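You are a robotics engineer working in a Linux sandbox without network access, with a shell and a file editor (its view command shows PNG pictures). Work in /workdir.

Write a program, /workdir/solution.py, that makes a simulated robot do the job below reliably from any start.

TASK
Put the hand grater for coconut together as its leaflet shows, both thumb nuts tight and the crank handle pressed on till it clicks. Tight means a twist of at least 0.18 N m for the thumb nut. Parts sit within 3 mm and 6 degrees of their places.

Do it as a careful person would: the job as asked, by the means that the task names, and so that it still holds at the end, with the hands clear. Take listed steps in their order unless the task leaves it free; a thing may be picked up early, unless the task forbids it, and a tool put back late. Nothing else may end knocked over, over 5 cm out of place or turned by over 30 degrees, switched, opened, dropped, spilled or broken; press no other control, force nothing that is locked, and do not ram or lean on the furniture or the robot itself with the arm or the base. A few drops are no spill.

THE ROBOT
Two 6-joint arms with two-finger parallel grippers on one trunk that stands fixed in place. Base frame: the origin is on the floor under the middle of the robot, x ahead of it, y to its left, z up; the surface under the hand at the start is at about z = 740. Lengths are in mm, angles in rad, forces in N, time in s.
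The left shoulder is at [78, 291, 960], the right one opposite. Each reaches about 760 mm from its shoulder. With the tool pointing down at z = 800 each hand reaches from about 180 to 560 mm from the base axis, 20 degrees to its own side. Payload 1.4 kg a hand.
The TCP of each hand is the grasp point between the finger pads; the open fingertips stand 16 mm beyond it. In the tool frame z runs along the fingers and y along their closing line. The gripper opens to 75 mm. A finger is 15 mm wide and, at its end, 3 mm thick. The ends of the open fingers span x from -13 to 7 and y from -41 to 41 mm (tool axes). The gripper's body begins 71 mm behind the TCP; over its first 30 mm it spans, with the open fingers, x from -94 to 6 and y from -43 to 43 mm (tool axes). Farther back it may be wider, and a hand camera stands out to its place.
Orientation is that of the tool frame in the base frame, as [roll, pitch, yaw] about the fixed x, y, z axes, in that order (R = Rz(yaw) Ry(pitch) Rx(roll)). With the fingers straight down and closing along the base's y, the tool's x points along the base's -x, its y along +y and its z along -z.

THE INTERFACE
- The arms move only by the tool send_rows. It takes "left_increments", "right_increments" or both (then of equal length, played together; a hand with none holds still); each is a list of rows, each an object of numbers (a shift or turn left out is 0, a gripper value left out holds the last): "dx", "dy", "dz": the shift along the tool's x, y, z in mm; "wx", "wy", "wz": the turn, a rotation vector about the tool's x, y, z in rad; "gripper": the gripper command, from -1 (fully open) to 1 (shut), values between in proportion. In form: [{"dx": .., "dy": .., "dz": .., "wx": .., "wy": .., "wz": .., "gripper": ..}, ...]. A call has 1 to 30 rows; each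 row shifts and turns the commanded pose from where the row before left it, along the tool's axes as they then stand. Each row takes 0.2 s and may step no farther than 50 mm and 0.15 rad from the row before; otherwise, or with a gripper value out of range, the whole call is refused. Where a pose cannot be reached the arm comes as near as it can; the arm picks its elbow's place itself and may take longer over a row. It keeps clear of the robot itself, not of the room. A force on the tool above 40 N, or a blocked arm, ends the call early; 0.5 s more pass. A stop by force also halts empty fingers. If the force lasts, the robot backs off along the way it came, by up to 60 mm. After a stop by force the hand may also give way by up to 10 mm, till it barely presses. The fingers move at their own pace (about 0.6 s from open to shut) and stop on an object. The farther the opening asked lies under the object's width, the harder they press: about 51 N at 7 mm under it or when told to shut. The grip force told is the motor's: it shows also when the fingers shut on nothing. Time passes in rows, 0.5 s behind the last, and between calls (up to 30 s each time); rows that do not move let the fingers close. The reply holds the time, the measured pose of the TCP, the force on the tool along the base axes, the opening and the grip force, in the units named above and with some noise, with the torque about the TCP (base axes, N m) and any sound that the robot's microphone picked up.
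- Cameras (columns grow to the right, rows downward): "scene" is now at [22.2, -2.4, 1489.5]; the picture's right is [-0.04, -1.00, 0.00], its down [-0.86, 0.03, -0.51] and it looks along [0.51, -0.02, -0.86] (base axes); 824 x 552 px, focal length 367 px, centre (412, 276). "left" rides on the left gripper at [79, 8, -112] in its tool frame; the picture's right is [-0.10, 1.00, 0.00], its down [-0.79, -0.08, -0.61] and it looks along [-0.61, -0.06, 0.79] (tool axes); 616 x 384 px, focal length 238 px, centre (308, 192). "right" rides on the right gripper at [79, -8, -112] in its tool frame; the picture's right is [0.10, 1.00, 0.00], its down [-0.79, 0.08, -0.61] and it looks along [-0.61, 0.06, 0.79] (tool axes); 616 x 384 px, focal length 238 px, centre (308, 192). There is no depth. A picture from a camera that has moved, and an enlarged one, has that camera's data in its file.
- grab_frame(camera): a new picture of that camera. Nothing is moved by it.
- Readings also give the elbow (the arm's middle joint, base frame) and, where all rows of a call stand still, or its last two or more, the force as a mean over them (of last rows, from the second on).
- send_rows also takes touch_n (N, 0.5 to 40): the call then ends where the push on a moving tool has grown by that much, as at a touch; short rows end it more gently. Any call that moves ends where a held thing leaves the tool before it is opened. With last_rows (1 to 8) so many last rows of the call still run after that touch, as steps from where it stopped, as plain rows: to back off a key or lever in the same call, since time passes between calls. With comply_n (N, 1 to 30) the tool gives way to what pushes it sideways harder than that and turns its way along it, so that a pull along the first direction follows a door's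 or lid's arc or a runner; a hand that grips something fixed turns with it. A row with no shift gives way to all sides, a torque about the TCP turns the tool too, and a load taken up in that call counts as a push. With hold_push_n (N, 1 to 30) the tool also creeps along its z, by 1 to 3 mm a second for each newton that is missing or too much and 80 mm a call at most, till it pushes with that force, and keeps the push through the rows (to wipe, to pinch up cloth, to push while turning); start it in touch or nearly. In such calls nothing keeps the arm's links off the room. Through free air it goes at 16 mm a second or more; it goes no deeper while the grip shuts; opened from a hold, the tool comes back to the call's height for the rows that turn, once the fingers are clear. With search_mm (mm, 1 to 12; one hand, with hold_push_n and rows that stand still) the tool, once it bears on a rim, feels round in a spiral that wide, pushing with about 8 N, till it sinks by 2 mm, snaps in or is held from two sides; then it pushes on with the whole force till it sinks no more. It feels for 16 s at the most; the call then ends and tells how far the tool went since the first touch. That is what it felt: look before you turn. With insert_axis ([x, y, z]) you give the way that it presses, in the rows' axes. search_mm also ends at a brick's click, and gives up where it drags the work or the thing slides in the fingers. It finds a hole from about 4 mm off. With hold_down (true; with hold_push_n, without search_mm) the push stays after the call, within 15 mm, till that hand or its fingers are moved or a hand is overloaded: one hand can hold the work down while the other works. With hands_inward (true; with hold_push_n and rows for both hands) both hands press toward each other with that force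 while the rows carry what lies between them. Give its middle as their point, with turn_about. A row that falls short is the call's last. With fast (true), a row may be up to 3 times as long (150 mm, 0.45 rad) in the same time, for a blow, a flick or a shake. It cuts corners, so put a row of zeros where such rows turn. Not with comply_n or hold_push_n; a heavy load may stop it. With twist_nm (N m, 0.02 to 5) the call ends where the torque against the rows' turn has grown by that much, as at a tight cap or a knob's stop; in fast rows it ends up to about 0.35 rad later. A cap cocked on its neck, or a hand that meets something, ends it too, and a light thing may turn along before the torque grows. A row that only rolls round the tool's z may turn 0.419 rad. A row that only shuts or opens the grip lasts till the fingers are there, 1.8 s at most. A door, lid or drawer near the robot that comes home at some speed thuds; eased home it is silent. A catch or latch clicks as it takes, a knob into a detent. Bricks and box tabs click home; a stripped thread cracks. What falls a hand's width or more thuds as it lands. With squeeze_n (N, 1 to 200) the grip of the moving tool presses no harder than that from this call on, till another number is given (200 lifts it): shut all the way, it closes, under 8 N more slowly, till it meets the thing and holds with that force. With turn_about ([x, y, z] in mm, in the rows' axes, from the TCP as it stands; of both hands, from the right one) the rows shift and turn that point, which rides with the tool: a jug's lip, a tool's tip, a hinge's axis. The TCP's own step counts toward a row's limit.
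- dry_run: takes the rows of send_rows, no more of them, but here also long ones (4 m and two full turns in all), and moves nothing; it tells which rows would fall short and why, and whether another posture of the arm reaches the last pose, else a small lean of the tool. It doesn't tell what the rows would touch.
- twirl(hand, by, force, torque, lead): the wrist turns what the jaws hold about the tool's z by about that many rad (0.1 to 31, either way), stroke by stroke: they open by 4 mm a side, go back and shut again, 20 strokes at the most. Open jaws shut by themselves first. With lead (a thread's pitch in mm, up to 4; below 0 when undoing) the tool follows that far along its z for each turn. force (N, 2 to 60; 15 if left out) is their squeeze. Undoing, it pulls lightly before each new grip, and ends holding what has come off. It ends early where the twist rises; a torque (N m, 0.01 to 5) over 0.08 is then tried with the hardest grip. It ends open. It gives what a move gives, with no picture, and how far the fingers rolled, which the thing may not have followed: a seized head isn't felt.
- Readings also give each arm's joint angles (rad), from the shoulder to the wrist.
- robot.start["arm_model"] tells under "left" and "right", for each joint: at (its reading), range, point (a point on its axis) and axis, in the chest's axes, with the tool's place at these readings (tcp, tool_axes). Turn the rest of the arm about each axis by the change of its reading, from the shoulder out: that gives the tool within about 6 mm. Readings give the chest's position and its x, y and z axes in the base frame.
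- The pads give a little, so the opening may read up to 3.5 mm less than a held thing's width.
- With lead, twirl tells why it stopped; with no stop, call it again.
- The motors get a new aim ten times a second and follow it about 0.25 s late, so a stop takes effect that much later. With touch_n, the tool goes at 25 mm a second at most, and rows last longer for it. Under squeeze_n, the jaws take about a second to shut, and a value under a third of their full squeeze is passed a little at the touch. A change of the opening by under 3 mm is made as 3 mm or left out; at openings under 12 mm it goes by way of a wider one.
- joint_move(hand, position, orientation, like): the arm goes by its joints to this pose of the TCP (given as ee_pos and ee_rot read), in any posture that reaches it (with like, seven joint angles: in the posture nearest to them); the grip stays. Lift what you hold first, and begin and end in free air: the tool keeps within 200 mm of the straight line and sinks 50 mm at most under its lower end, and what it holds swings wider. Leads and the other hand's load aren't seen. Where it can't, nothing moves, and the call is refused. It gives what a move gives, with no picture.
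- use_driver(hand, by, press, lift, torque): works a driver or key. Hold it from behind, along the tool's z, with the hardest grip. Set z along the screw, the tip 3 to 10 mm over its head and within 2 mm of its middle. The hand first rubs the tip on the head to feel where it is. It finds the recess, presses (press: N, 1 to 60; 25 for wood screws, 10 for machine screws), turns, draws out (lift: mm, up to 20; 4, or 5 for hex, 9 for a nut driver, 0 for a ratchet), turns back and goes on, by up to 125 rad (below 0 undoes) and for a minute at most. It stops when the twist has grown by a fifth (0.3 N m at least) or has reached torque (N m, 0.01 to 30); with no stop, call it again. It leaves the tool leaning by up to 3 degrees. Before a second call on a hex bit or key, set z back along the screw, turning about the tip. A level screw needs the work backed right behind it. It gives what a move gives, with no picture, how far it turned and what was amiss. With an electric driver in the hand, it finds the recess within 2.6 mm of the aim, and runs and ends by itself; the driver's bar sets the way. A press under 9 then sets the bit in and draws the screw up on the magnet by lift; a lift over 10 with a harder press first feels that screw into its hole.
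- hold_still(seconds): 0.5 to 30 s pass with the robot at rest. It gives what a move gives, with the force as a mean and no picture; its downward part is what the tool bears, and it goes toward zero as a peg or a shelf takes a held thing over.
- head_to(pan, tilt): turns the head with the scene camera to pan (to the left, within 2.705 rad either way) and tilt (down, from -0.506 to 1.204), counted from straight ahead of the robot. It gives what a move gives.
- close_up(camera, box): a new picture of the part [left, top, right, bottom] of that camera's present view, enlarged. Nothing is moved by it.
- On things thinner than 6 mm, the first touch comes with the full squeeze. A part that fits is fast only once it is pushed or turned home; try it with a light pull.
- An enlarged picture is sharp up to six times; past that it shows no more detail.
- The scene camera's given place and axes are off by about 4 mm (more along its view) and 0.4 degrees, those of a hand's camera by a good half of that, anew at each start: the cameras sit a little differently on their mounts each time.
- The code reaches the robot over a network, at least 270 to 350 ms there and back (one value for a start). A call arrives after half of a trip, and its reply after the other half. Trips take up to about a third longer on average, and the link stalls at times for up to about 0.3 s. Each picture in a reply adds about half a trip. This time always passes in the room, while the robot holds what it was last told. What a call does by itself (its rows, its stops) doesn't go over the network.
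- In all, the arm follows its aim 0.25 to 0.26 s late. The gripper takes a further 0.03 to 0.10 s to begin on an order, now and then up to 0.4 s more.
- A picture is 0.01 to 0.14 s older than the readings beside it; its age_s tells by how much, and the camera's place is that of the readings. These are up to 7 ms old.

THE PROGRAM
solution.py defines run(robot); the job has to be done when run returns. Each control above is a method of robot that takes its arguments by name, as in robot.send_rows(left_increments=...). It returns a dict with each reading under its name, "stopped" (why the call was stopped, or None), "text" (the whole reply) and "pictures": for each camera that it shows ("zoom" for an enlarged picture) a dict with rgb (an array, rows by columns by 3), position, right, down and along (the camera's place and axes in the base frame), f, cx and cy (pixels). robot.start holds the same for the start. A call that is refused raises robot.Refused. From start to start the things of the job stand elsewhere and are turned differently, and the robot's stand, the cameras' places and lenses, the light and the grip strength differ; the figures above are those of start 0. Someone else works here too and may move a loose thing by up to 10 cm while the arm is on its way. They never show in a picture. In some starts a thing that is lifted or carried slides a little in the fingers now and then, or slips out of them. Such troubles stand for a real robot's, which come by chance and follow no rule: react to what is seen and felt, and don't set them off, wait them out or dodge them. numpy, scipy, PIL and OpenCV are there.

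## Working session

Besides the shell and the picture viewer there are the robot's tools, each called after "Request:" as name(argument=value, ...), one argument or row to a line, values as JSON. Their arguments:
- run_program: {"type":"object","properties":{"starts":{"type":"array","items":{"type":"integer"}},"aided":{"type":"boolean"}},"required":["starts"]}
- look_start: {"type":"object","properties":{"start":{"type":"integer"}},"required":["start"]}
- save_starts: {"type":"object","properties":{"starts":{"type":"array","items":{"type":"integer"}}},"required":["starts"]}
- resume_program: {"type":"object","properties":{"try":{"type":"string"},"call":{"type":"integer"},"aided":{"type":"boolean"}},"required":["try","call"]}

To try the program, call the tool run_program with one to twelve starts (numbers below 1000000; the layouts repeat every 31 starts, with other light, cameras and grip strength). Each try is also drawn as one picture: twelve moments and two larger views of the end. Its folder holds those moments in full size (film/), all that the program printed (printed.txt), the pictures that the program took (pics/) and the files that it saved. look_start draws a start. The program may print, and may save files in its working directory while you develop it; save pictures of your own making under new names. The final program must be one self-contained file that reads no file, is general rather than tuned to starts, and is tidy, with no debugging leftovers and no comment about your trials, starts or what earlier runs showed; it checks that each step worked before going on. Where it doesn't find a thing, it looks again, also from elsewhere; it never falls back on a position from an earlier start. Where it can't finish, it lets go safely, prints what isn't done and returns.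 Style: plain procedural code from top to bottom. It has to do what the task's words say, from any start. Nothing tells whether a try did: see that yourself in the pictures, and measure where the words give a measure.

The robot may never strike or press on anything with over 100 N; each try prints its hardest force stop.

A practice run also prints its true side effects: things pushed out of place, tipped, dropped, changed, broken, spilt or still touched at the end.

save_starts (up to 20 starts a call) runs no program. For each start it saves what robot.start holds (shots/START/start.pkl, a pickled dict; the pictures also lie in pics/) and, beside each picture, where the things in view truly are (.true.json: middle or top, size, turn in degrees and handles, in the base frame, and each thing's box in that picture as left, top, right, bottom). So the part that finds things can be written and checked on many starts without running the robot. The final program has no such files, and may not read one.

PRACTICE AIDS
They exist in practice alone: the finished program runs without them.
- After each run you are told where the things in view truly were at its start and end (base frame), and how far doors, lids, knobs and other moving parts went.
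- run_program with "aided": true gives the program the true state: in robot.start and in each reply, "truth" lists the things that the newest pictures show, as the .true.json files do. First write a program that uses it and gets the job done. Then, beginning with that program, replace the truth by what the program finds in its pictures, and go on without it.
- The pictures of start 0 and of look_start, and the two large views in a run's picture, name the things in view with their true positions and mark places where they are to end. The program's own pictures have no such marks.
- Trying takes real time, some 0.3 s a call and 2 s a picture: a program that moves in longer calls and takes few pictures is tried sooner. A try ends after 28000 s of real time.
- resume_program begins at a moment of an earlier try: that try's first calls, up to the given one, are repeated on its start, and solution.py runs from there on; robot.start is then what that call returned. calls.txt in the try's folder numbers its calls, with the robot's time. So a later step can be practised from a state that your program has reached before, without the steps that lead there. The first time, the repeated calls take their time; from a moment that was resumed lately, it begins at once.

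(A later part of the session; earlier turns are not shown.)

```bash
cd /workdir
export OMP_NUM_THREADS=1 OPENBLAS_NUM_THREADS=1
nohup python tmp/vx.py 0,1,2,3,4,5,6,7,8,9,10,11,12,13,14,15 1 2 .05 .1 > tmp/vx_a.txt 2>&1 &
nohup python tmp/vx.py 16,17,18,19,51.20,51.21,51.22,51.23,51.24,51.25,51.26,51.27,51.28,51.29,51.30 1 2 .05 .1 > tmp/vx_b.txt 2>&1 &
cat src/m0_head.py src/m1_geometry.py src/m2_parts.py src/m3_arms.py
```

```text
"""Puts the hand grater for coconut together in the order of its leaflet.

The hand cameras find the parts and measure them against models of their edges. Each measure also
corrects a model of how the soft arms' true poses differ from their readings. Lengths are in mm.
"""
from functools import lru_cache
from itertools import product
from types import SimpleNamespace as Bag

import cv2
import numpy as np
from numpy.linalg import inv, norm
from scipy.spatial.transform import Rotation

TABLE = 740.
HANDS = ('left', 'right')
PAINTS = ('red', 'brass', 'black', 'steel', 'wood')
UP = np.array([0., 0., 1.])
DEG = np.pi / 180

# What is known while the program runs; run() fills it.
now = Bag()


class Trouble(Exception):
    """A move did not go as meant."""


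# ---------------------------------------------------------------- geometry

def rot(w):
    return cv2.Rodrigues(np.asarray(w, float))[0]


def rotvec(R):
    return Rotation.from_matrix(R).as_rotvec()


def unit(v):
    return v / np.maximum(np.linalg.norm(v, axis=-1, keepdims=True), 1e-12)


def pose(p=(0, 0, 0), w=(0, 0, 0)):
    """A 4x4 pose from a shift and a rotation vector."""
    T = np.eye(4)
    T[:3, :3], T[:3, 3] = rot(w), p
    return T


def twist(x):
    return pose(x[:3], x[3:])


def untwist(T):
    return np.r_[T[:3, 3], rotvec(T[:3, :3])]


def apply(T, P):
    """Points P under a pose, or under a stack of poses."""
    P = np.asarray(P, float)
    if P.ndim == 1:
        return T[..., :3, :3] @ P + T[..., :3, 3]
    return P @ np.swapaxes(T[..., :3, :3], -1, -2) + T[..., None, :3, 3]


def shifted(T, d):
    """A pose, or a stack of poses, shifted along the outer axes."""
    T = T.copy()
    T[..., :3, 3] += d
    return T


def axes(x, y, z, p):
    T = np.eye(4)
    T[:3] = np.c_[x, y, z, p]
    return T


def gap(A, B):
    """Distance and angle between two poses."""
    d = untwist(inv(A) @ B)
    return norm(d[:3]), norm(d[3:])


def loft(rings, paint='steel', bevel=0., crease=.6):
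    """A convex solid through rings of corners: its face planes, and its edges with their two faces."""
    rings = np.asarray(rings, float)
    corners, after = rings.reshape(-1, 3), np.roll(rings, -1, 1)
    middle = corners.mean(0)
    sides = unit(np.cross(after[1:] - rings[:-1], rings[1:] - after[:-1]))
    sides *= np.sign(np.sum(sides * (rings[:-1] + after[1:] - 2 * middle), -1))[..., None]
    caps = [unit(np.cross(ring, np.roll(ring, -1, 0)).sum(0)) for ring in (rings[0], rings[-1])]
    caps = [n * np.sign(n @ (ring.mean(0) - middle)) for n, ring in zip(caps, (rings[0], rings[-1]))]
    faces = np.concatenate([np.tile(caps[0], rings[:1, :, :1].shape), sides, np.tile(caps[1], rings[:1, :, :1].shape)])
    a, b, n1, n2 = [np.concatenate(pair).reshape(-1, 3) for pair in (
        (rings, rings[:-1]), (after, rings[1:]), (faces[:-1], np.roll(sides, 1, 1)), (faces[1:], sides))]
    normals = np.concatenate([sides.reshape(-1, 3), caps])
    return Bag(a=a, b=b, n1=n1, n2=n2, sharp=np.sum(n1 * n2, 1) < np.cos(crease), normals=normals,
               offsets=(corners @ normals.T).max(0), corners=corners, middle=middle,
               radius=norm(corners - middle, axis=1).max(), paint=paint, bevel=bevel)


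def prism(outline, low, high, axis=2, **look):
    return loft([np.insert(np.asarray(outline, float), axis, h, axis=1) for h in (low, high)], **look)


def box(x0, x1, y0, y1, z0, z1, **look):
    return prism([(x0, y0), (x1, y0), (x1, y1), (x0, y1)], z0, z1, **look)


def lathe(profile, at=(0, 0), axis=2, sides=24, **look):
    """A round solid from (height, radius) pairs."""
    t = np.arange(sides) * 2 * np.pi / sides
    return loft([np.insert(np.c_[np.cos(t), np.sin(t)] * r + at, axis, h, axis=1) for h, r in profile], **look)


def clearance(solids, P, far=40.):
    """About how far each point lies outside the solids (below 0 inside), up to far."""
    d = np.full(len(P), far)
    for s in solids:
        near = np.flatnonzero(np.sum((P - s.middle) ** 2, 1) < (s.radius + far) ** 2)
        if len(near):
            d[near] = np.minimum(d[near], (P[near] @ s.normals.T - s.offsets).max(1))
    return d


def hidden(solids, P, eye, margin):
    """Which of the sight lines from P to eye pass through a solid that is grown by margin."""
    hit = np.zeros(len(P), bool)
    rays = unit(P - eye)
    for s in solids:
        to = s.middle - eye
        near = np.flatnonzero(~hit & (to @ to - (rays @ to) ** 2 < (s.radius + 2 * abs(margin)) ** 2))
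        if len(near):
            a, b = P[near] @ s.normals.T - s.offsets - margin, s.normals @ eye - s.offsets - margin
            t = a / np.where(np.abs(a - b) < 1e-9, 1e-9, a - b)
            enter = np.where(a > 0, np.where(b <= 0, t, 9), 0).max(1)
            hit[near] = enter < np.where((a <= 0) & (b > 0), t, 1).min(1)
    return hit


def shape(solids, step=1.5):
    """A body made of solids: points along its true edges, without the seams between the solids."""
    columns = []
    for s in solids:
        length = norm(s.b - s.a, axis=1)
        count = np.maximum(1, np.round(length / step)).astype(int)
        e = np.repeat(np.arange(len(count)), count)
        along = (np.concatenate([np.arange(k) for k in count]) + .5) / count[e]
        columns.append((s.a[e] + along[:, None] * (s.b - s.a)[e], unit(s.b - s.a)[e], s.n1[e], s.n2[e], s.sharp[e],
                        (length / count)[e], np.full(len(e), s.bevel), np.full(len(e), PAINTS.index(s.paint))))
    p, t, n1, n2, sharp, length, bevel, paint = [np.concatenate(c) for c in zip(*columns)]
    hollow, left, right = [clearance(solids, p + .2 * unit(d), 1.) < 0 for d in (n1 + n2, n1 - n2, n2 - n1)]
    k = np.where(hollow, (left != right) & sharp, ~left & ~right)
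    corners = np.concatenate([s.corners for s in solids])
    dots = np.concatenate([corners, p[k]])
    return Bag(solids=solids, corners=corners, dots=dots[np.unique(np.round(dots / 6), axis=0, return_index=True)[1]],
               p=p[k], t=t[k], n1=n1[k], n2=n2[k], sharp=sharp[k], length=length[k], bevel=(bevel * ~hollow)[k],
               hollow=hollow[k], paint=paint[k])


# ---------------------------------------------------------------- the parts

def frame_solids():
    """x runs along the roller."""
    solids = [box(-100, 100, -80, 80, 0, 18, paint='red', bevel=3.)]
    for s in (1, -1):
        solids.append(box(s * 52, s * 68, -68, 68, 18, 82, paint='red', bevel=.7))
        for t in (1, -1):
            pillar = [(t * 14.5, 82), (t * 68, 82), (t * 68, 128), (t * 17.5, 128), (t * 14.5, 125)]
            solids.append(prism(pillar, s * 52, s * 68, axis=0, paint='red', bevel=.7))
        solids.append(lathe([(128, 3), (143, 3), (144, 2)], at=(s * 60, s * 55), sides=12))
        solids.append(box(-30, 30, s * 67.5, s * 73, 18, 22.3, paint='red', bevel=.8))
    return solids


def rounded(x, y, r):
    t = np.linspace(0, np.pi / 2, 5)
    return np.concatenate([np.c_[np.cos(t + k * np.pi / 2), np.sin(t + k * np.pi / 2)] * r + (a * (x - r), b * (y - r))
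                           for k, (a, b) in enumerate([(1, 1), (-1, 1), (-1, -1), (1, -1)])])


def pan_solids():
    outer, inner = rounded(48, 65, 9.5), rounded(45.4, 62.4, 6.9)
    walls = [prism([outer[k - 1], outer[k], inner[k], inner[k - 1]], 1.6, 36, bevel=.15) for k in range(len(outer))]
    return [prism(rounded(45.8, 62.8, 7.3), 0, 2.6)] + walls


def block_solids():
    look = dict(paint='brass', bevel=.3)
    solids = [box(-8.7, 8.7, -6.5, 6.5, 0, 12, **look)]
    for t in (1, -1):
        solids.append(prism([(t * 6.5, 0), (t * 14, 0), (t * 14, 44), (t * 9.5, 44), (t * 6.5, 40)], -8.7, 8.7, axis=0, **look))
        solids += [box(s * 8.7, s * 11.5, t * 10, t * 20, 0, 44, **look) for s in (1, -1)]
    return solids


def roller_solids():
    """x runs from the drum's middle to the long end."""
    return [lathe([(a, r), (b, r)], axis=0, sides=sides, bevel=.4) for a, b, r, sides in (
        (-44.5, 44.5, 23, 36), (-47, -44.5, 11, 24), (44.5, 47, 11, 24), (-76, -47, 6, 20), (47, 106, 6, 20))]


def hopper_solids():
    solids = [box(-70, 70, -68, -25.5, 0, 2.5, bevel=.2), box(-70, 70, 25.5, 68, 0, 2.5, bevel=.2)]
    for s in (1, -1):
        solids += [box(s * 30.5, s * 70, -25.5, 25.5, 0, 2.5, bevel=.2), box(-33, 33, s * 25.5, s * 28, 2.5, 50, bevel=.3),
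                   box(s * 30.5, s * 33, -25.5, 25.5, 2.5, 50, bevel=.3), lathe([(2.4, 4), (2.7, 4)], at=(s * 60, s * 55), sides=12)]
    return solids


def nut_solids():
    return [lathe([(0, 7.8), (14, 7.8)], paint='black', bevel=.5), lathe([(14, 13.4), (27.6, 13.4)], paint='black', bevel=.7)]


def crank_solids():
    """x runs from the bore's mouth outward; the arm hangs along -z."""
    return [lathe([(0, 13.1), (25, 13.1)], axis=0, paint='black', bevel=.7),
            box(18.4, 25, -6.8, 6.8, -65, -11.3, paint='black', bevel=.7),
            lathe([(25, 7), (29, 10.2), (65, 10.2), (69, 7)], at=(0, -55), axis=0, paint='wood', crease=1.2)]


def pusher_solids():
    knob = [(64.5, 10.5), (65.1, 12.8), (66.8, 14.4), (69, 15), (78, 15), (80.2, 14.4), (81.9, 12.8), (82.5, 10.5)]
    return [box(-27.5, 27.5, -24, 24, 0, 46, paint='wood', bevel=1.5), box(-34, 34, -29, 29, 46, 52, paint='wood', bevel=.5),
            lathe([(52, 10.5), (64.5, 10.5)], paint='wood', sides=16), lathe(knob, paint='wood')]


SHAPES = {kind: shape(solids()) for kind, solids in dict(
    frame=frame_solids, pan=pan_solids, block=block_solids, roller=roller_solids, hopper=hopper_solids,
    nut=nut_solids, crank=crank_solids, pusher=pusher_solids).items()}
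PAN_OUTLINE = shape([prism(rounded(48, 65, 9.5), 1.6, 36, bevel=.15)])
NAMES = ('frame', 'pan', 'block 1', 'block 2', 'roller', 'hopper', 'nut 1', 'nut 2', 'crank', 'pusher')


def kind_of(name):
    return name.split()[0]


# ---------------------------------------------------------------- the arms

ARM_BASE = {'left': pose((60, 300, 960)), 'right': pose((60, -300, 960))}
UPPER_ARM, FOREARM, WRIST, CROOK = 264., 252.3, 73.8, .2402
TCP = np.array([44., 0., 166.6])
JOINT_LOW = np.array([-2.58, -1.536, CROOK, -1.536, -1.536, -2.059])
JOINT_HIGH = np.array([2.58, 2.059, 3.054, 1.536, 1.536, 2.059])
STIFFNESS = np.array([80., 80., 80., 10., 10., 10.]) * 1000


def chain(q):
    """The tool's pose over the arm's base."""
    return (pose(w=(0, 0, q[0])) @ pose((20, 0, 0), (0, q[1], 0)) @ pose((0, 0, UPPER_ARM), (0, q[2] - CROOK, 0))
            @ pose((0, 0, FOREARM), (0, q[3] + CROOK, 0)) @ pose((0, 0, WRIST), (q[4], 0, 0))
            @ pose(w=(0, 0, q[5])) @ pose(TCP))


def joints(T):
    """The joint angles for a tool pose, or a stack of them, over the arm's base. Out of reach, the elbow overstretches."""
    W, x, z = apply(T, -TCP), T[..., :3, 0], T[..., :3, 2]
    turn = np.arctan2(W[..., 1], W[..., 0])
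    c, s = np.cos(turn), np.sin(turn)
    lean = np.arctan2(z[..., 0] * c + z[..., 1] * s, z[..., 2]) % (2 * np.pi)
    r, h = np.hypot(W[..., 0], W[..., 1]) - 20 - WRIST * np.sin(lean), W[..., 2] - WRIST * np.cos(lean)
    k = (r * r + h * h - UPPER_ARM ** 2 - FOREARM ** 2) / (2 * UPPER_ARM * FOREARM)
    bend = np.arccos(np.clip(k, -1, 1))
    shoulder = np.arctan2(r, h) - np.arctan2(FOREARM * np.sin(bend), UPPER_ARM + FOREARM * np.cos(bend))
    ex = np.stack([np.cos(lean) * c, np.cos(lean) * s, -np.sin(lean)], -1)
    return np.stack([turn, shoulder, bend + CROOK - np.sqrt(2 * np.maximum(k - 1, 0)), lean - shoulder - bend - CROOK,
                     np.arcsin(np.clip(z[..., 0] * s - z[..., 1] * c, -1, 1)),
                     np.arctan2(np.sum(x * np.cross(z, ex), -1), np.sum(x * ex, -1))], -1)


def wind_up(T, push):
    """How far the joints give when the tool, at a pose or a stack of poses over the arm's base, pushes with a force."""
    slopes = np.stack([joints(T @ twist(d)) - joints(T) for d in np.eye(6) * 1e-6], -2) / 1e-6
    force = np.einsum('...ji,...j->...i', T[..., :3, :3], push)
    return np.einsum('...ij,...j->...i', np.linalg.pinv(slopes)[..., :3], force) / STIFFNESS


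def finger_solids(opening):
    solids = [box(-97, 12, -46, 46, -90, -61)]
    for s in (1, -1):
        rings = [[(x, s * (opening / 2 + y), z) for x, y in ((6, 0), (6, thick), (back, thick), (back, 0))]
                 for z, back, thick in ((16, -8, 3), (0, -19, 5), (-15, -33, 9), (-33, -50, 17), (-53, -94, 24), (-63, -94, 24))]
        solids += [loft(pair) for pair in zip(rings, rings[1:])]
    return solids


@lru_cache(None)
def gripper_shape(opening):
    """The fingers, the motor, and the camera on its rod."""
    return shape(finger_solids(opening) + [box(-98, -8, -34, 34, -215, -90), box(-8, 66, -17, 17, -134, -106),
                                           box(66, 109, -29, 29, -139, -96)], step=6.)


# ---------------------------------------------------------------- what is known, as one Kalman filter
#
# For each hand: steady errors of its joints, passing errors of its joints, a shift of its base and a shift
# of its camera. For each part: a shift from its noted pose, which is told on the table, the frame or a hand.

SLOT = {name: slice(a, a + n) for name, a, n in
        [(hand, 24 * i, 24) for i, hand in enumerate(HANDS)] + [(name, 48 + 6 * i, 6) for i, name in enumerate(NAMES)]}
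PASSING = np.array([.25, .3, .3, .4, .45, .6]) * DEG


def read_pose(reply, hand):
    return pose(reply[hand + '_ee_pos'], Rotation.from_euler('xyz', reply[hand + '_ee_rot']).as_rotvec())


def camera_pose(picture):
    u, _, v = np.linalg.svd(np.c_[picture['right'], picture['down'], picture['along']])
    return axes(*(u @ v).T, picture['position'])


def begin(robot):
    start = robot.start
    now.robot, now.reply, now.heard = robot, start, ''
    now.parts, now.unsure, now.lost = {}, {}, set()
    now.pan_is_flat = now.pan_is_home = False
    now.daring = now.lenience = 0.
    now.grip, now.picked_at, now.lifted_to, now.bare_sag, now.way_back, now.failed = {}, {}, {}, {}, {}, []
    now.ground = np.full(CELLS, TABLE)
    now.x = np.zeros(SLOT[NAMES[-1]].stop)
    now.P = np.zeros((len(now.x), len(now.x)))
    now.read = {hand: read_pose(start, hand) for hand in HANDS}
    now.mount = {hand: inv(now.read[hand]) @ camera_pose(start['pictures'][hand]) for hand in HANDS}
    now.lens = {name: Bag(f=p['f'], centre=np.array([p['cx'], p['cy']]), size=np.array(p['rgb'].shape[1::-1]))
                for name, p in start['pictures'].items()}
    now.seen_at = {hand: read_joints(hand) for hand in HANDS}
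    now.order, now.sag = dict(now.seen_at), {hand: Bag(by=np.zeros(6), at=np.zeros(6)) for hand in HANDS}
    for hand in HANDS:
        now.P[SLOT[hand], SLOT[hand]] = np.diag(np.r_[[2.5 * DEG] * 6, PASSING, [25] * 3, [DEG] * 3, [2] * 3, [.3 * DEG] * 3] ** 2)
        H = slope(lambda: tool(hand), [hand])
        absorb(H, np.diag([1 / 12 ** 2] * 3 + [0] * 3), np.zeros(6))


def read_joints(hand):
    return joints(inv(ARM_BASE[hand]) @ now.read[hand])


def arm_errors(hand):
    k = now.x[SLOT[hand]]
    return ARM_BASE[hand] @ twist(k[12:18]), k[:6] + k[6:12]


def tool(hand):
    """Where the tool truly is."""
    base, errors = arm_errors(hand)
    return base @ chain(read_joints(hand) + errors)


def mount(hand):
    return now.mount[hand] @ twist(now.x[SLOT[hand]][18:])


def camera(hand):
    return tool(hand) @ mount(hand)


def least_bend(hand, turn):
    """An arm near its full stretch is unsteady. The shift of its base counts toward the stretch."""
    x, y = now.x[SLOT[hand]][12:14]
    return CROOK + 2 * np.arccos((505 - np.maximum(x * np.cos(turn) + y * np.sin(turn), -6)) / (UPPER_ARM + FOREARM))


def joint_room(hand, T, push=None):
    """How far the joints stay from their limits (rad) at a true tool pose, or at each of a stack of them."""
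    base, errors = arm_errors(hand)
    true = joints(inv(base) @ T) + (0 if push is None else wind_up(inv(base) @ T, push))
    room = np.minimum(true - errors - JOINT_LOW, JOINT_HIGH - true + errors)
    room[..., 2] = np.minimum(room[..., 2], (true[..., 2] - least_bend(hand, true[..., 0])) / 2 + .04)
    return room.min(-1)


def where(name):
    """The pose of a part, a tool or the table."""
    if name == 'table':
        return np.eye(4)
    return tool(name) if name in HANDS else where(now.parts[name].on) @ relative(name)


def relative(name):
    return now.parts[name].pose @ twist(now.x[SLOT[name]])


def spread(mm, rad):
    """The doubt in a pose, as a covariance, from its spread along and about the axes."""
    return np.diag(np.r_[np.broadcast_to(mm, 3), np.broadcast_to(rad, 3)] ** 2)


def seen_from(T, doubt):
    """A doubt in the axes of the pose T."""
    back = inv(T)
    change = np.kron(np.eye(2), back[:3, :3])
    change[:3, 3:] = np.cross(back[:3, 3], back[:3, :3].T).T
    return change @ doubt @ change.T


def flat_spread(T, mm, rad):
    """The doubt in the pose T of a thing that may have slid and turned on a level face."""
    return seen_from(shifted(T, -T[:3, 3]), spread((mm, mm, .15), (.002, .002, rad)))


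def grip_spread(T, mm, rad):
    """The doubt in the pose T, in a tool's axes, of a thing that may have slid and turned between the pads."""
    return seen_from(T, spread((mm, .1 + mm / 8, mm), (rad / 4, rad, rad / 4)))


def note(name, on, T, doubt):
    """Note a part anew at the pose T on its carrier, with that much doubt in its own axes."""
    now.parts[name] = Bag(on=on, pose=T, shape=SHAPES[kind_of(name)])
    k = SLOT[name]
    now.x[k] = now.P[k] = now.P[:, k] = 0
    now.P[k, k] = doubt


def doubt_more(name, doubt):
    now.P[SLOT[name], SLOT[name]] += doubt


def slope(pose_now, names):
    """How a pose changes, in its own axes, with the filter's numbers for these hands and parts."""
    H, back = np.zeros((6, len(now.x))), inv(pose_now())
    for name in set(names) & set(SLOT):
        for i in range(SLOT[name].start, SLOT[name].stop):
            now.x[i] += 1e-6
            D = back @ pose_now() / 1e-6
            now.x[i] -= 1e-6
            H[:, i] = D[0, 3], D[1, 3], D[2, 3], D[2, 1], D[0, 2], D[1, 0]
    return H


def absorb(H, weight, pull):
    """Take in a measure of a pose, given by its information matrix and vector."""
    gain = now.P @ H.T @ inv(np.eye(6) + weight @ H @ now.P @ H.T)
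    now.x += gain @ pull
    now.P -= gain @ weight @ H @ now.P
    now.P = (now.P + now.P.T) / 2


def fade(hand):
    """The passing errors of the joints change as the arm moves."""
    q = read_joints(hand)
    moved = norm(q - now.seen_at[hand])
    keep = np.exp(-moved / 1.2 - .1 * min(1, moved / .03))
    k = slice(SLOT[hand].start + 6, SLOT[hand].start + 12)
    now.x[k] *= keep
    now.P[k] *= keep
    now.P[:, k] *= keep
    now.P[k, k] += np.diag(PASSING ** 2) * (1 - keep ** 2)
    now.seen_at[hand] = q
```

```bash
cd /workdir; cat src/m4_vision.py src/m5_motion.py
```

```text
# ---------------------------------------------------------------- measuring a part in a picture

FINEST = dict(nut=1.7, pusher=1.4)  # pixels a mm at which knurled and rounded edges still look plain


def project(view, P):
    return P[..., :2] / np.maximum(P[..., 2:], 1) * view.f + view.centre


def paint_maps(rgb):
    """For each paint, the pixels that may show it."""
    r, g, b = np.moveaxis(np.log(cv2.GaussianBlur(rgb.astype(np.float32), (0, 0), .9) + 6), 2, 0)
    rosy, warm, light = r + b - 2 * g, r - b, (r + g + b) / 3
    plain = np.abs(rosy) < .26
    red, brass = (rosy > .22) & (r - g > .35), (rosy < -.24) & (warm > .75)
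    black = np.where(light < 3.6, ~red & ~brass, (warm < .42) & plain & (light < 4.45))
    return np.array([red, brass, black, (warm < .42) & plain & (light > 3.7), (warm > .26) & plain & (light > 3.3)])


def as_view(hand, picture):
    """A picture made ready for measuring: log brightness, log colour, and the gripper that hides part of it."""
    fade(hand)
    g = np.log(cv2.GaussianBlur(picture['rgb'].astype(np.float32), (0, 0), .7) + 18)
    return Bag(hand=hand, rgb=picture['rgb'], f=picture['f'], centre=np.array([picture['cx'], picture['cy']]) - .5,
               image=np.dstack([g.mean(2), 1.6 * (g[..., 0] - g[..., 1]), 1.2 * (g[..., 2] - g[..., 1])]), edges=None,
               paints=paint_maps(picture['rgb']), joints=read_joints(hand), size=np.array(g.shape[1::-1]),
               gripper=(finger_solids(now.reply[hand + '_gripper_width']), inv(mount(hand)), 1.5))


def shrunk(view, scale):
    if scale >= 1:
        return view
    rgb = cv2.resize(view.rgb, None, fx=scale, fy=scale, interpolation=cv2.INTER_AREA)
    return as_view(view.hand, dict(rgb=rgb, f=view.f * scale, cx=(view.centre[0] + .5) * scale, cy=(view.centre[1] + .5) * scale))


def pixels(maps, layer, u):
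    u = np.round(u).astype(int)
    return maps[layer, u[..., 1].clip(0, maps.shape[1] - 1), u[..., 0].clip(0, maps.shape[2] - 1)]


def edge_maps(view):
    """For eight directions, how clear an edge runs across that direction at each pixel."""
    if view.edges is None:
        gx, gy = [cv2.Sobel(view.image, cv2.CV_32F, a, 1 - a) / 4 for a in (1, 0)]
        xx, xy, yy = np.sum(gx * gx, 2), np.sum(gx * gy, 2), np.sum(gy * gy, 2)
        g = [np.sqrt(np.maximum(xx * c * c + 2 * xy * c * s + yy * s * s, 0))
             for c, s in np.float32([(np.cos(a), np.sin(a)) for a in np.arange(8) * np.pi / 8])]
        g = [np.maximum(g[k] - 1.5 * g[k - 4], 0) for k in range(8)]
        view.edges = np.array([cv2.GaussianBlur(cv2.dilate(e / (e + .1), np.ones((2, 2))), (0, 0), 1.1) for e in g])
    return view.edges


def edge_points(view, body, T, covers, spacing=4.):
    """The edges of a body at T (camera axes) that show: points in its axes, pixels and outward normals."""
    eye = inv(T)[:3, 3]
    f1, f2 = np.sum((eye - body.p) * body.n1, 1) > 0, np.sum((eye - body.p) * body.n2, 1) > 0
    i = np.flatnonzero((f1 != f2) | (body.sharp & f1))
    sight = unit(eye - body.p[i])
    corner, out = unit(body.n1[i] + body.n2[i]), unit(np.cross(body.t[i], sight))
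    out *= np.where(np.sum(out * corner, 1) < 0, -1, 1)[:, None]
    rim = (f1 != f2)[i] & ~body.hollow[i]
    P = body.p[i] + body.bevel[i, None] * (
        np.where(rim[:, None], out, corner) - corner / np.maximum(np.sum(corner * body.n1[i], 1), .3)[:, None])
    C = apply(T, P)
    u = project(view, C)
    run = (project(view, C + .1 * body.t[i] @ T[:3, :3].T) - u) * 10
    good = ((C[:, 2] > 20) & (u > 3).all(1) & (u < view.size - 4).all(1)
            & (np.abs(np.sum(sight * body.t[i], 1)) < .97))
    length = norm(run, axis=1) * body.length[i] * good
    k = np.flatnonzero(np.diff(np.floor(np.cumsum(length) / max(spacing, length.sum() / 900)), prepend=0) > 0)
    k = k[~hidden(body.solids, body.p[i[k]], eye, -.15)]
    for solids, S, margin in covers:
        k = k[~hidden(solids, apply(inv(S), C[k]), inv(S)[:3, 3], margin)]
    n = unit(run[k, ::-1] * (1, -1))
    n *= np.where(np.sum(n * (project(view, C[k] + .1 * out[k] @ T[:3, :3].T) - u[k]), 1) < 0, -1, 1)[:, None]
    g = np.c_[n, -np.sum(n * C[k, :2], 1) / C[k, 2]] * (view.f / C[k, 2:]) @ T[:3, :3]
    return Bag(P=P[k], u=u[k], n=n, rim=rim[k], paint=body.paint[i[k]], slope=np.c_[g, np.cross(P[k], g)])


def edges_near(view, points, reach):
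    """Offsets and strengths of the clearest edges along each point's normal."""
    steps = np.arange(-reach - 2, reach + 3)[None, :, None] * points.n[:, None] + points.u[:, None]
    along = points.n[:, None, ::-1] * (1, -1)
    line = sum(cv2.remap(view.image, np.float32(steps + k * along), None, cv2.INTER_LINEAR, borderMode=cv2.BORDER_REPLICATE)
               for k in range(-2, 3)) / 5
    g = norm(line[:, 2:] - line[:, :-2], axis=2)
    # An edge's strength is a ratio of brightness, but its place is where the plain brightness is steepest.
    steep = g * np.exp((line[:, 2:, 0] + line[:, :-2, 0]) / 2)
    a, b, c = steep[:, :-2], steep[:, 1:-1], steep[:, 2:]
    peak = np.where((b > a) & (b >= c), g[:, 1:-1], 0)
    offset = np.arange(-reach, reach + 1) + np.clip(.5 * (a - c) / np.minimum(a - 2 * b + c, -1e-6), -.5, .5)
    best = np.argsort(-peak, 1)[:, :4]
    peak = np.take_along_axis(peak, best, 1)
    return np.take_along_axis(offset, best, 1), peak ** 2 / (peak ** 2 + .06 ** 2)


def edge_score(view, u, n):
    """How well sets of pixels u lie on edges that have the normals n."""
    return pixels(edge_maps(view), np.round(np.arctan2(n[:, 1], n[:, 0]) * 8 / np.pi).astype(int) % 8, u).mean(-1)


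def refine(view, body, T, expected, doubt, covers):
    """Draw the body from T onto the picture's edges. It is expected at a pose with that covariance."""
    for reach, blur in ((7, 2.4), (4, 1.2), (3, .8)):
        points = edge_points(view, body, T, covers)
        if len(points.u) < 12:
            return None
        offset, strength = edges_near(view, points, reach)
        J, prior, d = points.slope, untwist(inv(T) @ expected), np.zeros(6)
        for width in blur * np.linspace(1.6, 1, 5):
            w = strength * np.exp(-.5 * ((offset - (J @ d)[:, None]) / width) ** 2)
            w /= w.sum(1, keepdims=True) + .15
            weight, pull = .3 / width ** 2 * (J.T * w.sum(1)) @ J, .3 / width ** 2 * J.T @ (w * offset).sum(1)
            d = prior + doubt @ np.linalg.solve(np.eye(6) + weight @ doubt, pull - weight @ prior)
        T = T @ twist(d)
    # Neighbouring points share the model's faults, so many of them tell no more than a few.
    trust = min(1, 70 / len(w)) / (1 + (.25 * view.f / np.median(apply(T, points.P)[:, 2])) ** 2)
    weight, pull = trust * weight, trust * (pull - weight @ d + weight @ untwist(inv(expected) @ T))
    strained = np.linalg.solve(np.eye(6) + weight @ doubt, pull)
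    quality, surprise = w.sum(1).mean(), np.sqrt(strained @ doubt @ strained)
    painted = pixels(view.paints, points.paint, points.u - (2 + view.f / 250) * points.n).mean()
    return Bag(T=T, view=view, points=points, weight=weight, pull=pull, quality=quality, surprise=surprise, painted=painted)


def is_good(name, fit):
    """Whether a fit can be trusted. The bright pan shows few inner edges, but on the red frame its paint is telling."""
    least = .45 if name == 'pan' and now.parts[name].on == 'frame' and fit.painted > .9 else .58 - now.lenience
    return fit.quality > least and fit.painted > (.08 if fit.quality > .76 else .25) and fit.surprise < 5.5


def match(view, body, expected, doubt, covers):
    """Find a body near its expected pose: a coarse search over the ways in which it is most in doubt, then refine."""
    points = edge_points(view, body, expected, covers)
    if len(points.u) < 12:
        return None
    root = np.linalg.cholesky(doubt)
    _, pace, ways = np.linalg.svd(points.slope @ root / np.sqrt(len(points.u)), full_matrices=False)
    starts = [np.zeros(6)]
    if pace[0] > 1:
        step = 1.3
        while np.prod(2 * np.floor(3 * pace / step) + 1) > 9000:
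            step *= 1.1
        z = np.stack(np.meshgrid(*[np.arange(-k, k + 1) * step / s for s, k in zip(pace, np.floor(3 * pace / step))]), -1)
        z = z.reshape(-1, 6)
        z = z[norm(z, axis=1) < 3.6]
        shifts = z @ ways @ root.T
        few = slice(None, None, 1 + len(points.u) // 160)
        moved = np.einsum('kij,nj->kni', Rotation.from_rotvec(shifts[:, 3:]).as_matrix(), points.P[few]) + shifts[:, None, :3]
        score = edge_score(view, project(view, apply(expected, moved)), points.n[few]) * (1 - .01 * np.sum(z * z, 1))
        starts = []
        while len(starts) < 3 and score.max() > 0:
            best = score.argmax()
            starts.append(shifts[best])
            score[(norm((z - z[best]) * pace, axis=1) < 2.5 * step) | (score < .75 * score[best])] = 0
    fits = [refine(view, body, expected @ twist(d), expected, doubt, covers) for d in starts]
    return max(filter(None, fits), key=lambda fit: fit.quality - .004 * fit.surprise ** 2, default=None)


def covers_in(view, name=None):
    """What may hide a part: the gripper and the other parts."""
    back = inv(camera(view.hand))
    return [view.gripper] + [(part.shape.solids, back @ where(n), .3) for n, part in now.parts.items() if n != name]


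def measure(view, name, leeway=(), body=None):
    """Measure a part in a view, by its own shape or by the given one, and take the measure in if it is found there.

    Where it does not fit well, it may have shifted: each of the doubts in leeway is then tried in turn.
    """
    hand, part = view.hand, now.parts[name]

    def in_camera():
        return inv(camera(hand)) @ where(name)

    expected = in_camera()
    corners = apply(expected, part.shape.corners)
    u = project(view, corners)
    if corners[:, 2].max() < 30 or (u.max(0) < 0).any() or (u.min(0) > view.size).any():
        return None
    view = shrunk(view, FINEST.get(kind_of(name), np.inf) * norm(expected[:3, 3]) / view.f)
    H, covers = slope(in_camera, [hand, name, part.on]), covers_in(view, name)
    if np.sqrt(np.diag(H @ now.P @ H.T)[:3].sum()) > .4 * np.ptp(part.shape.corners, axis=0).max():
        return None
    slack = spread(.25, .35 / np.ptp(part.shape.corners, axis=0).max())
    fit, added = None, 0
    for more in (0, *leeway):
        if fit and fit.good and fit.quality > .68:
            break
        new = match(view, body or part.shape, expected, H @ now.P @ H.T + slack + more, covers)
        if new:
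            new.good = is_good(name, new)
            if not fit or (new.good, new.quality) > (fit.good, fit.quality + .04):
                fit, added = new, more
    if fit and fit.good:
        doubt_more(name, added)
        loosen = inv(np.eye(6) + fit.weight @ slack)
        absorb(H, loosen @ fit.weight, loosen @ fit.pull)
    return fit
# ---------------------------------------------------------------- keeping clear

CELL, CORNER, CELLS = 10., np.array([0., -900.]), (100, 180)
CELL_MIDDLES = np.dstack([*(CORNER[:, None, None] + CELL * (np.indices(CELLS) + .5)), np.full(CELLS, TABLE)])
PLATFORM = box(-200, 165, -455, 455, 798, 863)


def cell_of(P):
    index = np.clip((P[..., :2] - CORNER) // CELL, 0, np.array(CELLS) - 1).astype(int)
    return index[..., 0], index[..., 1]


def other(hand):
    return HANDS[1 - HANDS.index(hand)]


def held_by(hand):
    return next((name for name, part in now.parts.items() if part.on == hand), None)


def obstacles(skip=()):
    """The parts that stand about, as shapes with their poses."""
    return [(part.shape, where(name)) for name, part in now.parts.items() if name not in skip and part.on not in HANDS]


def off_platform(P):
    return (P @ PLATFORM.normals.T - PLATFORM.offsets).max(-1)


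def room_over_clutter(P):
    """How far points stay over the table, the other things on it and the robot's own platform."""
    return min((P[:, 2] - now.ground[cell_of(P)]).min(), off_platform(P).min())


def room_for(body, T, things, far=25.):
    """How much room, up to far, a body at T has to the things and to what lies below."""
    P = apply(T, body.dots)
    room, low, high = min(far, room_over_clutter(P)), P.min(0) - far, P.max(0) + far
    for thing, S in things:
        Q = apply(S, thing.dots)
        Q = Q[((Q > low) & (Q < high)).all(1)]
        if len(Q) and room > 0:
            room = min(room, clearance(body.solids, apply(inv(T), Q), room).min(),
                       clearance(thing.solids, apply(inv(S), P), room).min())
    return room


def hand_room(T, opening, things):
    return room_for(gripper_shape(round(opening / 2) * 2), T, things)


# ---------------------------------------------------------------- moving
#
# The program keeps the joint angles that each arm was last ordered to. The joints are springs, so an order
# beyond a touch gives a known push. They also stick, so a fine move ends with a small shake that dies away.

SHAKE = np.outer([0, 1.35, -1.15, .95, -.75, .55, -.35, .15, 0], [.6, 1, -1, 1, 1, 1]) * DEG


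def call(name, **args):
    try:
        reply = getattr(now.robot, name)(**args)
    except now.robot.Refused as why:
        raise Trouble(f'{name} was refused: {why}')
    if 'left_ee_pos' in reply:
        now.reply, now.read = reply, {hand: read_pose(reply, hand) for hand in HANDS}
        now.heard += str(reply.get('heard', ''))
    return reply


def opening_of(hand):
    return now.reply[hand + '_gripper_width']


def grip_value(opening):
    return float(np.clip(1 - opening / 37.6, -1, 1))


def as_row(T):
    return dict(zip(('dx', 'dy', 'dz', 'wx', 'wy', 'wz'), map(float, untwist(T))))


def order_for(hand, T, push=None):
    """The order that brings the tool truly to T, where it pushes with that force."""
    base, errors = arm_errors(hand)
    T = inv(base) @ T
    return joints(T) - errors - now.sag[hand].by + (0 if push is None else wind_up(T, push))


def paced(orders, step=40., turn=.13):
    """Evenly paced orders along a line of them, without its first."""
    poses = [chain(q) for q in orders]
    cost = np.cumsum([0] + [max(d / step, a / turn) + 1e-9 for d, a in map(gap, poses, poses[1:])])
    marks = np.linspace(0, cost[-1], int(cost[-1]) + 2)[1:]
    return list(np.transpose([np.interp(marks, cost, column) for column in np.transpose(orders)]))


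def straight(hand, order, step):
    """Orders that take the tool from the last order to a new one on a straight line."""
    A, B = chain(now.order[hand]), chain(order)
    way = untwist(inv(A) @ B)
    return paced([now.order[hand]] + [joints(A @ twist(way * s)) for s in (.25, .5, .75)] + [order], step)


def play(hand, orders, opening=None, ends_by=None, **options):
    """Send a row for each order, or more for a long step. Tells whether that was ended by the kind of stop that is expected."""
    orders = [now.order[hand]] + [np.clip(q, JOINT_LOW + .008, JOINT_HIGH - .008) for q in orders]
    orders = [q for pair in zip(orders, orders[1:]) for q in paced(pair, 48., .145)]
    for first in range(0, len(orders), 30):
        line = [now.order[hand]] + orders[first:first + 30]
        rows = [as_row(inv(chain(a)) @ chain(b)) for a, b in zip(line, line[1:])]
        if opening is not None and not first:
            rows[0]['gripper'] = grip_value(opening)
        reply = call('send_rows', **{hand + '_increments': rows}, **options)
        now.order[hand] = line[-1]
        if reply['stopped'] or 'out of reach' in reply['text']:
            now.order[hand] = read_joints(hand)
            if ends_by and ends_by in (reply['stopped'] or ''):
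                return True
            raise Trouble(f"the {hand} arm stopped: {reply['stopped'] or 'out of reach'}")
    return False


def slide(hand, T, push=None, step=25.):
    play(hand, straight(hand, order_for(hand, T, push), step))


def ease(hand, T, push=None, step=25., shake=1.):
    """Go straight to a true pose and shake the joints' friction out there."""
    order = order_for(hand, T, push)
    play(hand, straight(hand, order, step)[:-1] + list(order + SHAKE * shake))


def touching(hand):
    """Whether, after a shake, the tool feels more than its load and the joints' friction."""
    force, torque = now.reply[hand + '_ft_force'], now.reply[hand + '_torque']
    return force[2] > 2.5 or norm(force) > 8 or norm(torque) > .2


def ease_in_air(hand, T, step=25.):
    """As ease, where nothing should be touched: what the joints then lack of their order is their sag."""
    ease(hand, T, step=step)
    if not touching(hand):
        sag, order = now.sag[hand], now.order[hand]
        sag.by = sag.by + (read_joints(hand) - order - sag.by) * min(1, .5 + 1.5 * norm(order - sag.at))
        sag.at = order


def set_grip(hand, opening, **options):
    call('send_rows', **{hand + '_increments': [{'gripper': grip_value(opening)}]}, **options)
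    if opening == 0 or abs(opening_of(hand) - opening) > 3:
        call('hold_still', seconds=.5)


def within_reach(hand, T):
    """True joint angles that come near a pose and stay off their limits."""
    base, errors = arm_errors(hand)
    true = joints(inv(base) @ T)
    true[2] = max(true[2], least_bend(hand, true[0]))
    return np.clip(true, JOINT_LOW + np.maximum(errors, 0) + .03, JOINT_HIGH + np.minimum(errors, 0) - .03)


def route(hand, goal):
    """Legs of true poses from here to the goal that keep clear of everything: direct, or over the top."""
    base, things, load, start = arm_errors(hand)[0], obstacles(), held_by(hand), tool(hand)

    def room(T):
        free = hand_room(T, opening_of(hand), things)
        return min(free, room_for(now.parts[load].shape, T @ relative(load), things)) if load else free

    def legs_by(*stops):
        stops = [joints(inv(base) @ start), *stops, joints(inv(base) @ goal)]
        return [[base @ chain(q) for q in np.linspace(a, b, int(np.abs(b - a).max() / .04) + 2)]
                for a, b in zip(stops, stops[1:]) if np.abs(b - a).max() > 1e-3]

    def over(T, height, inward):
        return within_reach(hand, shifted(T, UP * (height - T[2, 3]) + unit((base[:3, 3] - T[:3, 3]) * (1, 1, 0)) * inward))

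    def spare(legs, widening):
        """The room to spare along a way. What is asked for widens with the distance from its ends."""
        return (room(T) - min(20, *[free - 2 + widening * norm(T[:3, 3] - p) for p, free in ends]) for leg in legs for T in leg)

    ends, top = [(T[:3, 3], room(T)) for T in (start, goal)], max(start[2, 3], goal[2, 3])
    if min(off_platform(apply(goal, gripper_shape(0).corners))) < -6:
        raise Trouble(f'the {hand} hand would meet the robot')
    ways = [legs_by()] + [legs_by(over(start, top + h, inward), over(goal, top + h, inward))
                          for h in (0, 30, 60, 100, 150, 200) for inward in (0, 35, 70, 150)]
    for widening, legs in product((.15, .04), ways):
        if all(mm >= 0 for mm in spare(legs, widening)):
            return legs
    legs = max(ways, key=lambda legs: min(spare(legs, .04)))
    if min(spare(legs, .04)) < -6:
        raise Trouble(f'no free way for the {hand} hand')
    return legs


def travel(hand, goal):
    """Take the hand to a true pose along a free way."""
    orders = [now.order[hand]]
    for leg in route(hand, goal):
        orders += paced([orders[-1]] + [order_for(hand, T) for T in leg[1:]])
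        orders.append(orders[-1])
    now.way_back.pop(hand, None)
    play(hand, orders[1:] or orders)
    if gap(tool(hand), goal)[0] > 45:
        slide(hand, tool(hand))
        raise Trouble(f'the {hand} hand is held up on its way')


def approach(hand, T):
    """Travel to a pose from which the hand goes on in a straight line, and to which it comes back after a trouble."""
    travel(hand, T)
    now.way_back[hand] = T


def hover(hand, T):
    """Take the hand to a place well over a pose, if there is one; from there it sees whether anything has moved."""
    high = arm_errors(hand)[0] @ chain(within_reach(hand, shifted(T, UP * 70)))
    if high[2, 3] > T[2, 3] + 25 and hand_room(high, opening_of(hand), obstacles()) > 20:
        travel(hand, high)
        return True
    return False


def set_fingers(hand, opening):
    """Open or shut empty fingers: here or, if they might meet something here, farther back."""
    if abs(opening - opening_of(hand)) < 1:
        return
    for back, rise in ((0, 0), (25, 0), (25, 30), (25, 90)):
        T = arm_errors(hand)[0] @ chain(within_reach(hand, shifted(backed(tool(hand), back), UP * rise)))
        if min(hand_room(T, width, obstacles()) for width in np.linspace(opening_of(hand), opening, 3)) > 7:
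            break
    if back:
        travel(hand, T)
    set_grip(hand, opening)


# ---------------------------------------------------------------- looking

def photo(hand, P=None):
    """A view from a hand camera, enlarged round the points P if they leave room for that."""
    if P is not None:
        wide, size = now.lens[hand], now.lens[hand].size
        u = project(wide, apply(inv(camera(hand)), P))
        low, high = np.clip(u.min(0) - 18, 0, size), np.clip(u.max(0) + 18, 0, size * (1, .78))
        half = size / 2 * max(.33, ((high - low) / size).max())
        if half[0] < .4 * size[0]:
            middle = np.clip((low + high) / 2, half, size - half)
            box_px = [int(v) for v in np.r_[middle - half, middle + half]]
            return as_view(hand, call('close_up', camera=hand, box=box_px)['pictures']['zoom'])
    return as_view(hand, call('grab_frame', camera=hand)['pictures'][hand])


def leeway(name):
    """How a part may have shifted unnoticed."""
    on = now.parts[name].on
    if on == 'table':
        return [flat_spread(where(name), 4, .06)]
    if on in HANDS:
        return [grip_spread(relative(name), 1.5, .04), grip_spread(relative(name), 5, .15)]
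    if name == 'pan':
        return [flat_spread(where(name), 1.5, .02) if now.pan_is_flat else spread((2.5, 2.5, .7), (.025, .01, .03))]
    return [spread(2.5, .03)]


def fitted(name):
    return bool(now.fits.get(name) and now.fits[name].good)


def was_seen(name):
    """Whether the last look found a part. The hopper, once it is over the frame, hides it and stands for it."""
    return fitted(name) or name == 'frame' and fitted('hopper') and now.parts['hopper'].on != 'table'


def look(hand, *names, at=None):
    """Measure the named parts, and the others in view with them. Tells whether all named ones were found."""
    if at is None and names:
        at = np.concatenate([apply(where(n), now.parts[n].shape.corners) for n in names])
    view = photo(hand, at)
    order = sorted(now.parts, key=lambda n: (n != 'frame', -np.ptp(now.parts[n].shape.corners, axis=0).prod()))
    if held_by(hand):
        doubt_more(held_by(hand), grip_spread(relative(held_by(hand)), .15, .004))
    now.fits = {n: measure(view, n, leeway(n) if n in names else ()) for n in order if now.parts[n].on != other(hand)}
    now.view = view
    return all(map(was_seen, names))


def must_see(hand, *names, at=None):
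    if not look(hand, *names, at=at):
        now.lost |= {n for n in names if not was_seen(n)}
        now.lenience = min(now.lenience + .02, .1)
        raise Trouble(f"the {hand} camera does not find the {' and '.join(now.lost)}")
```

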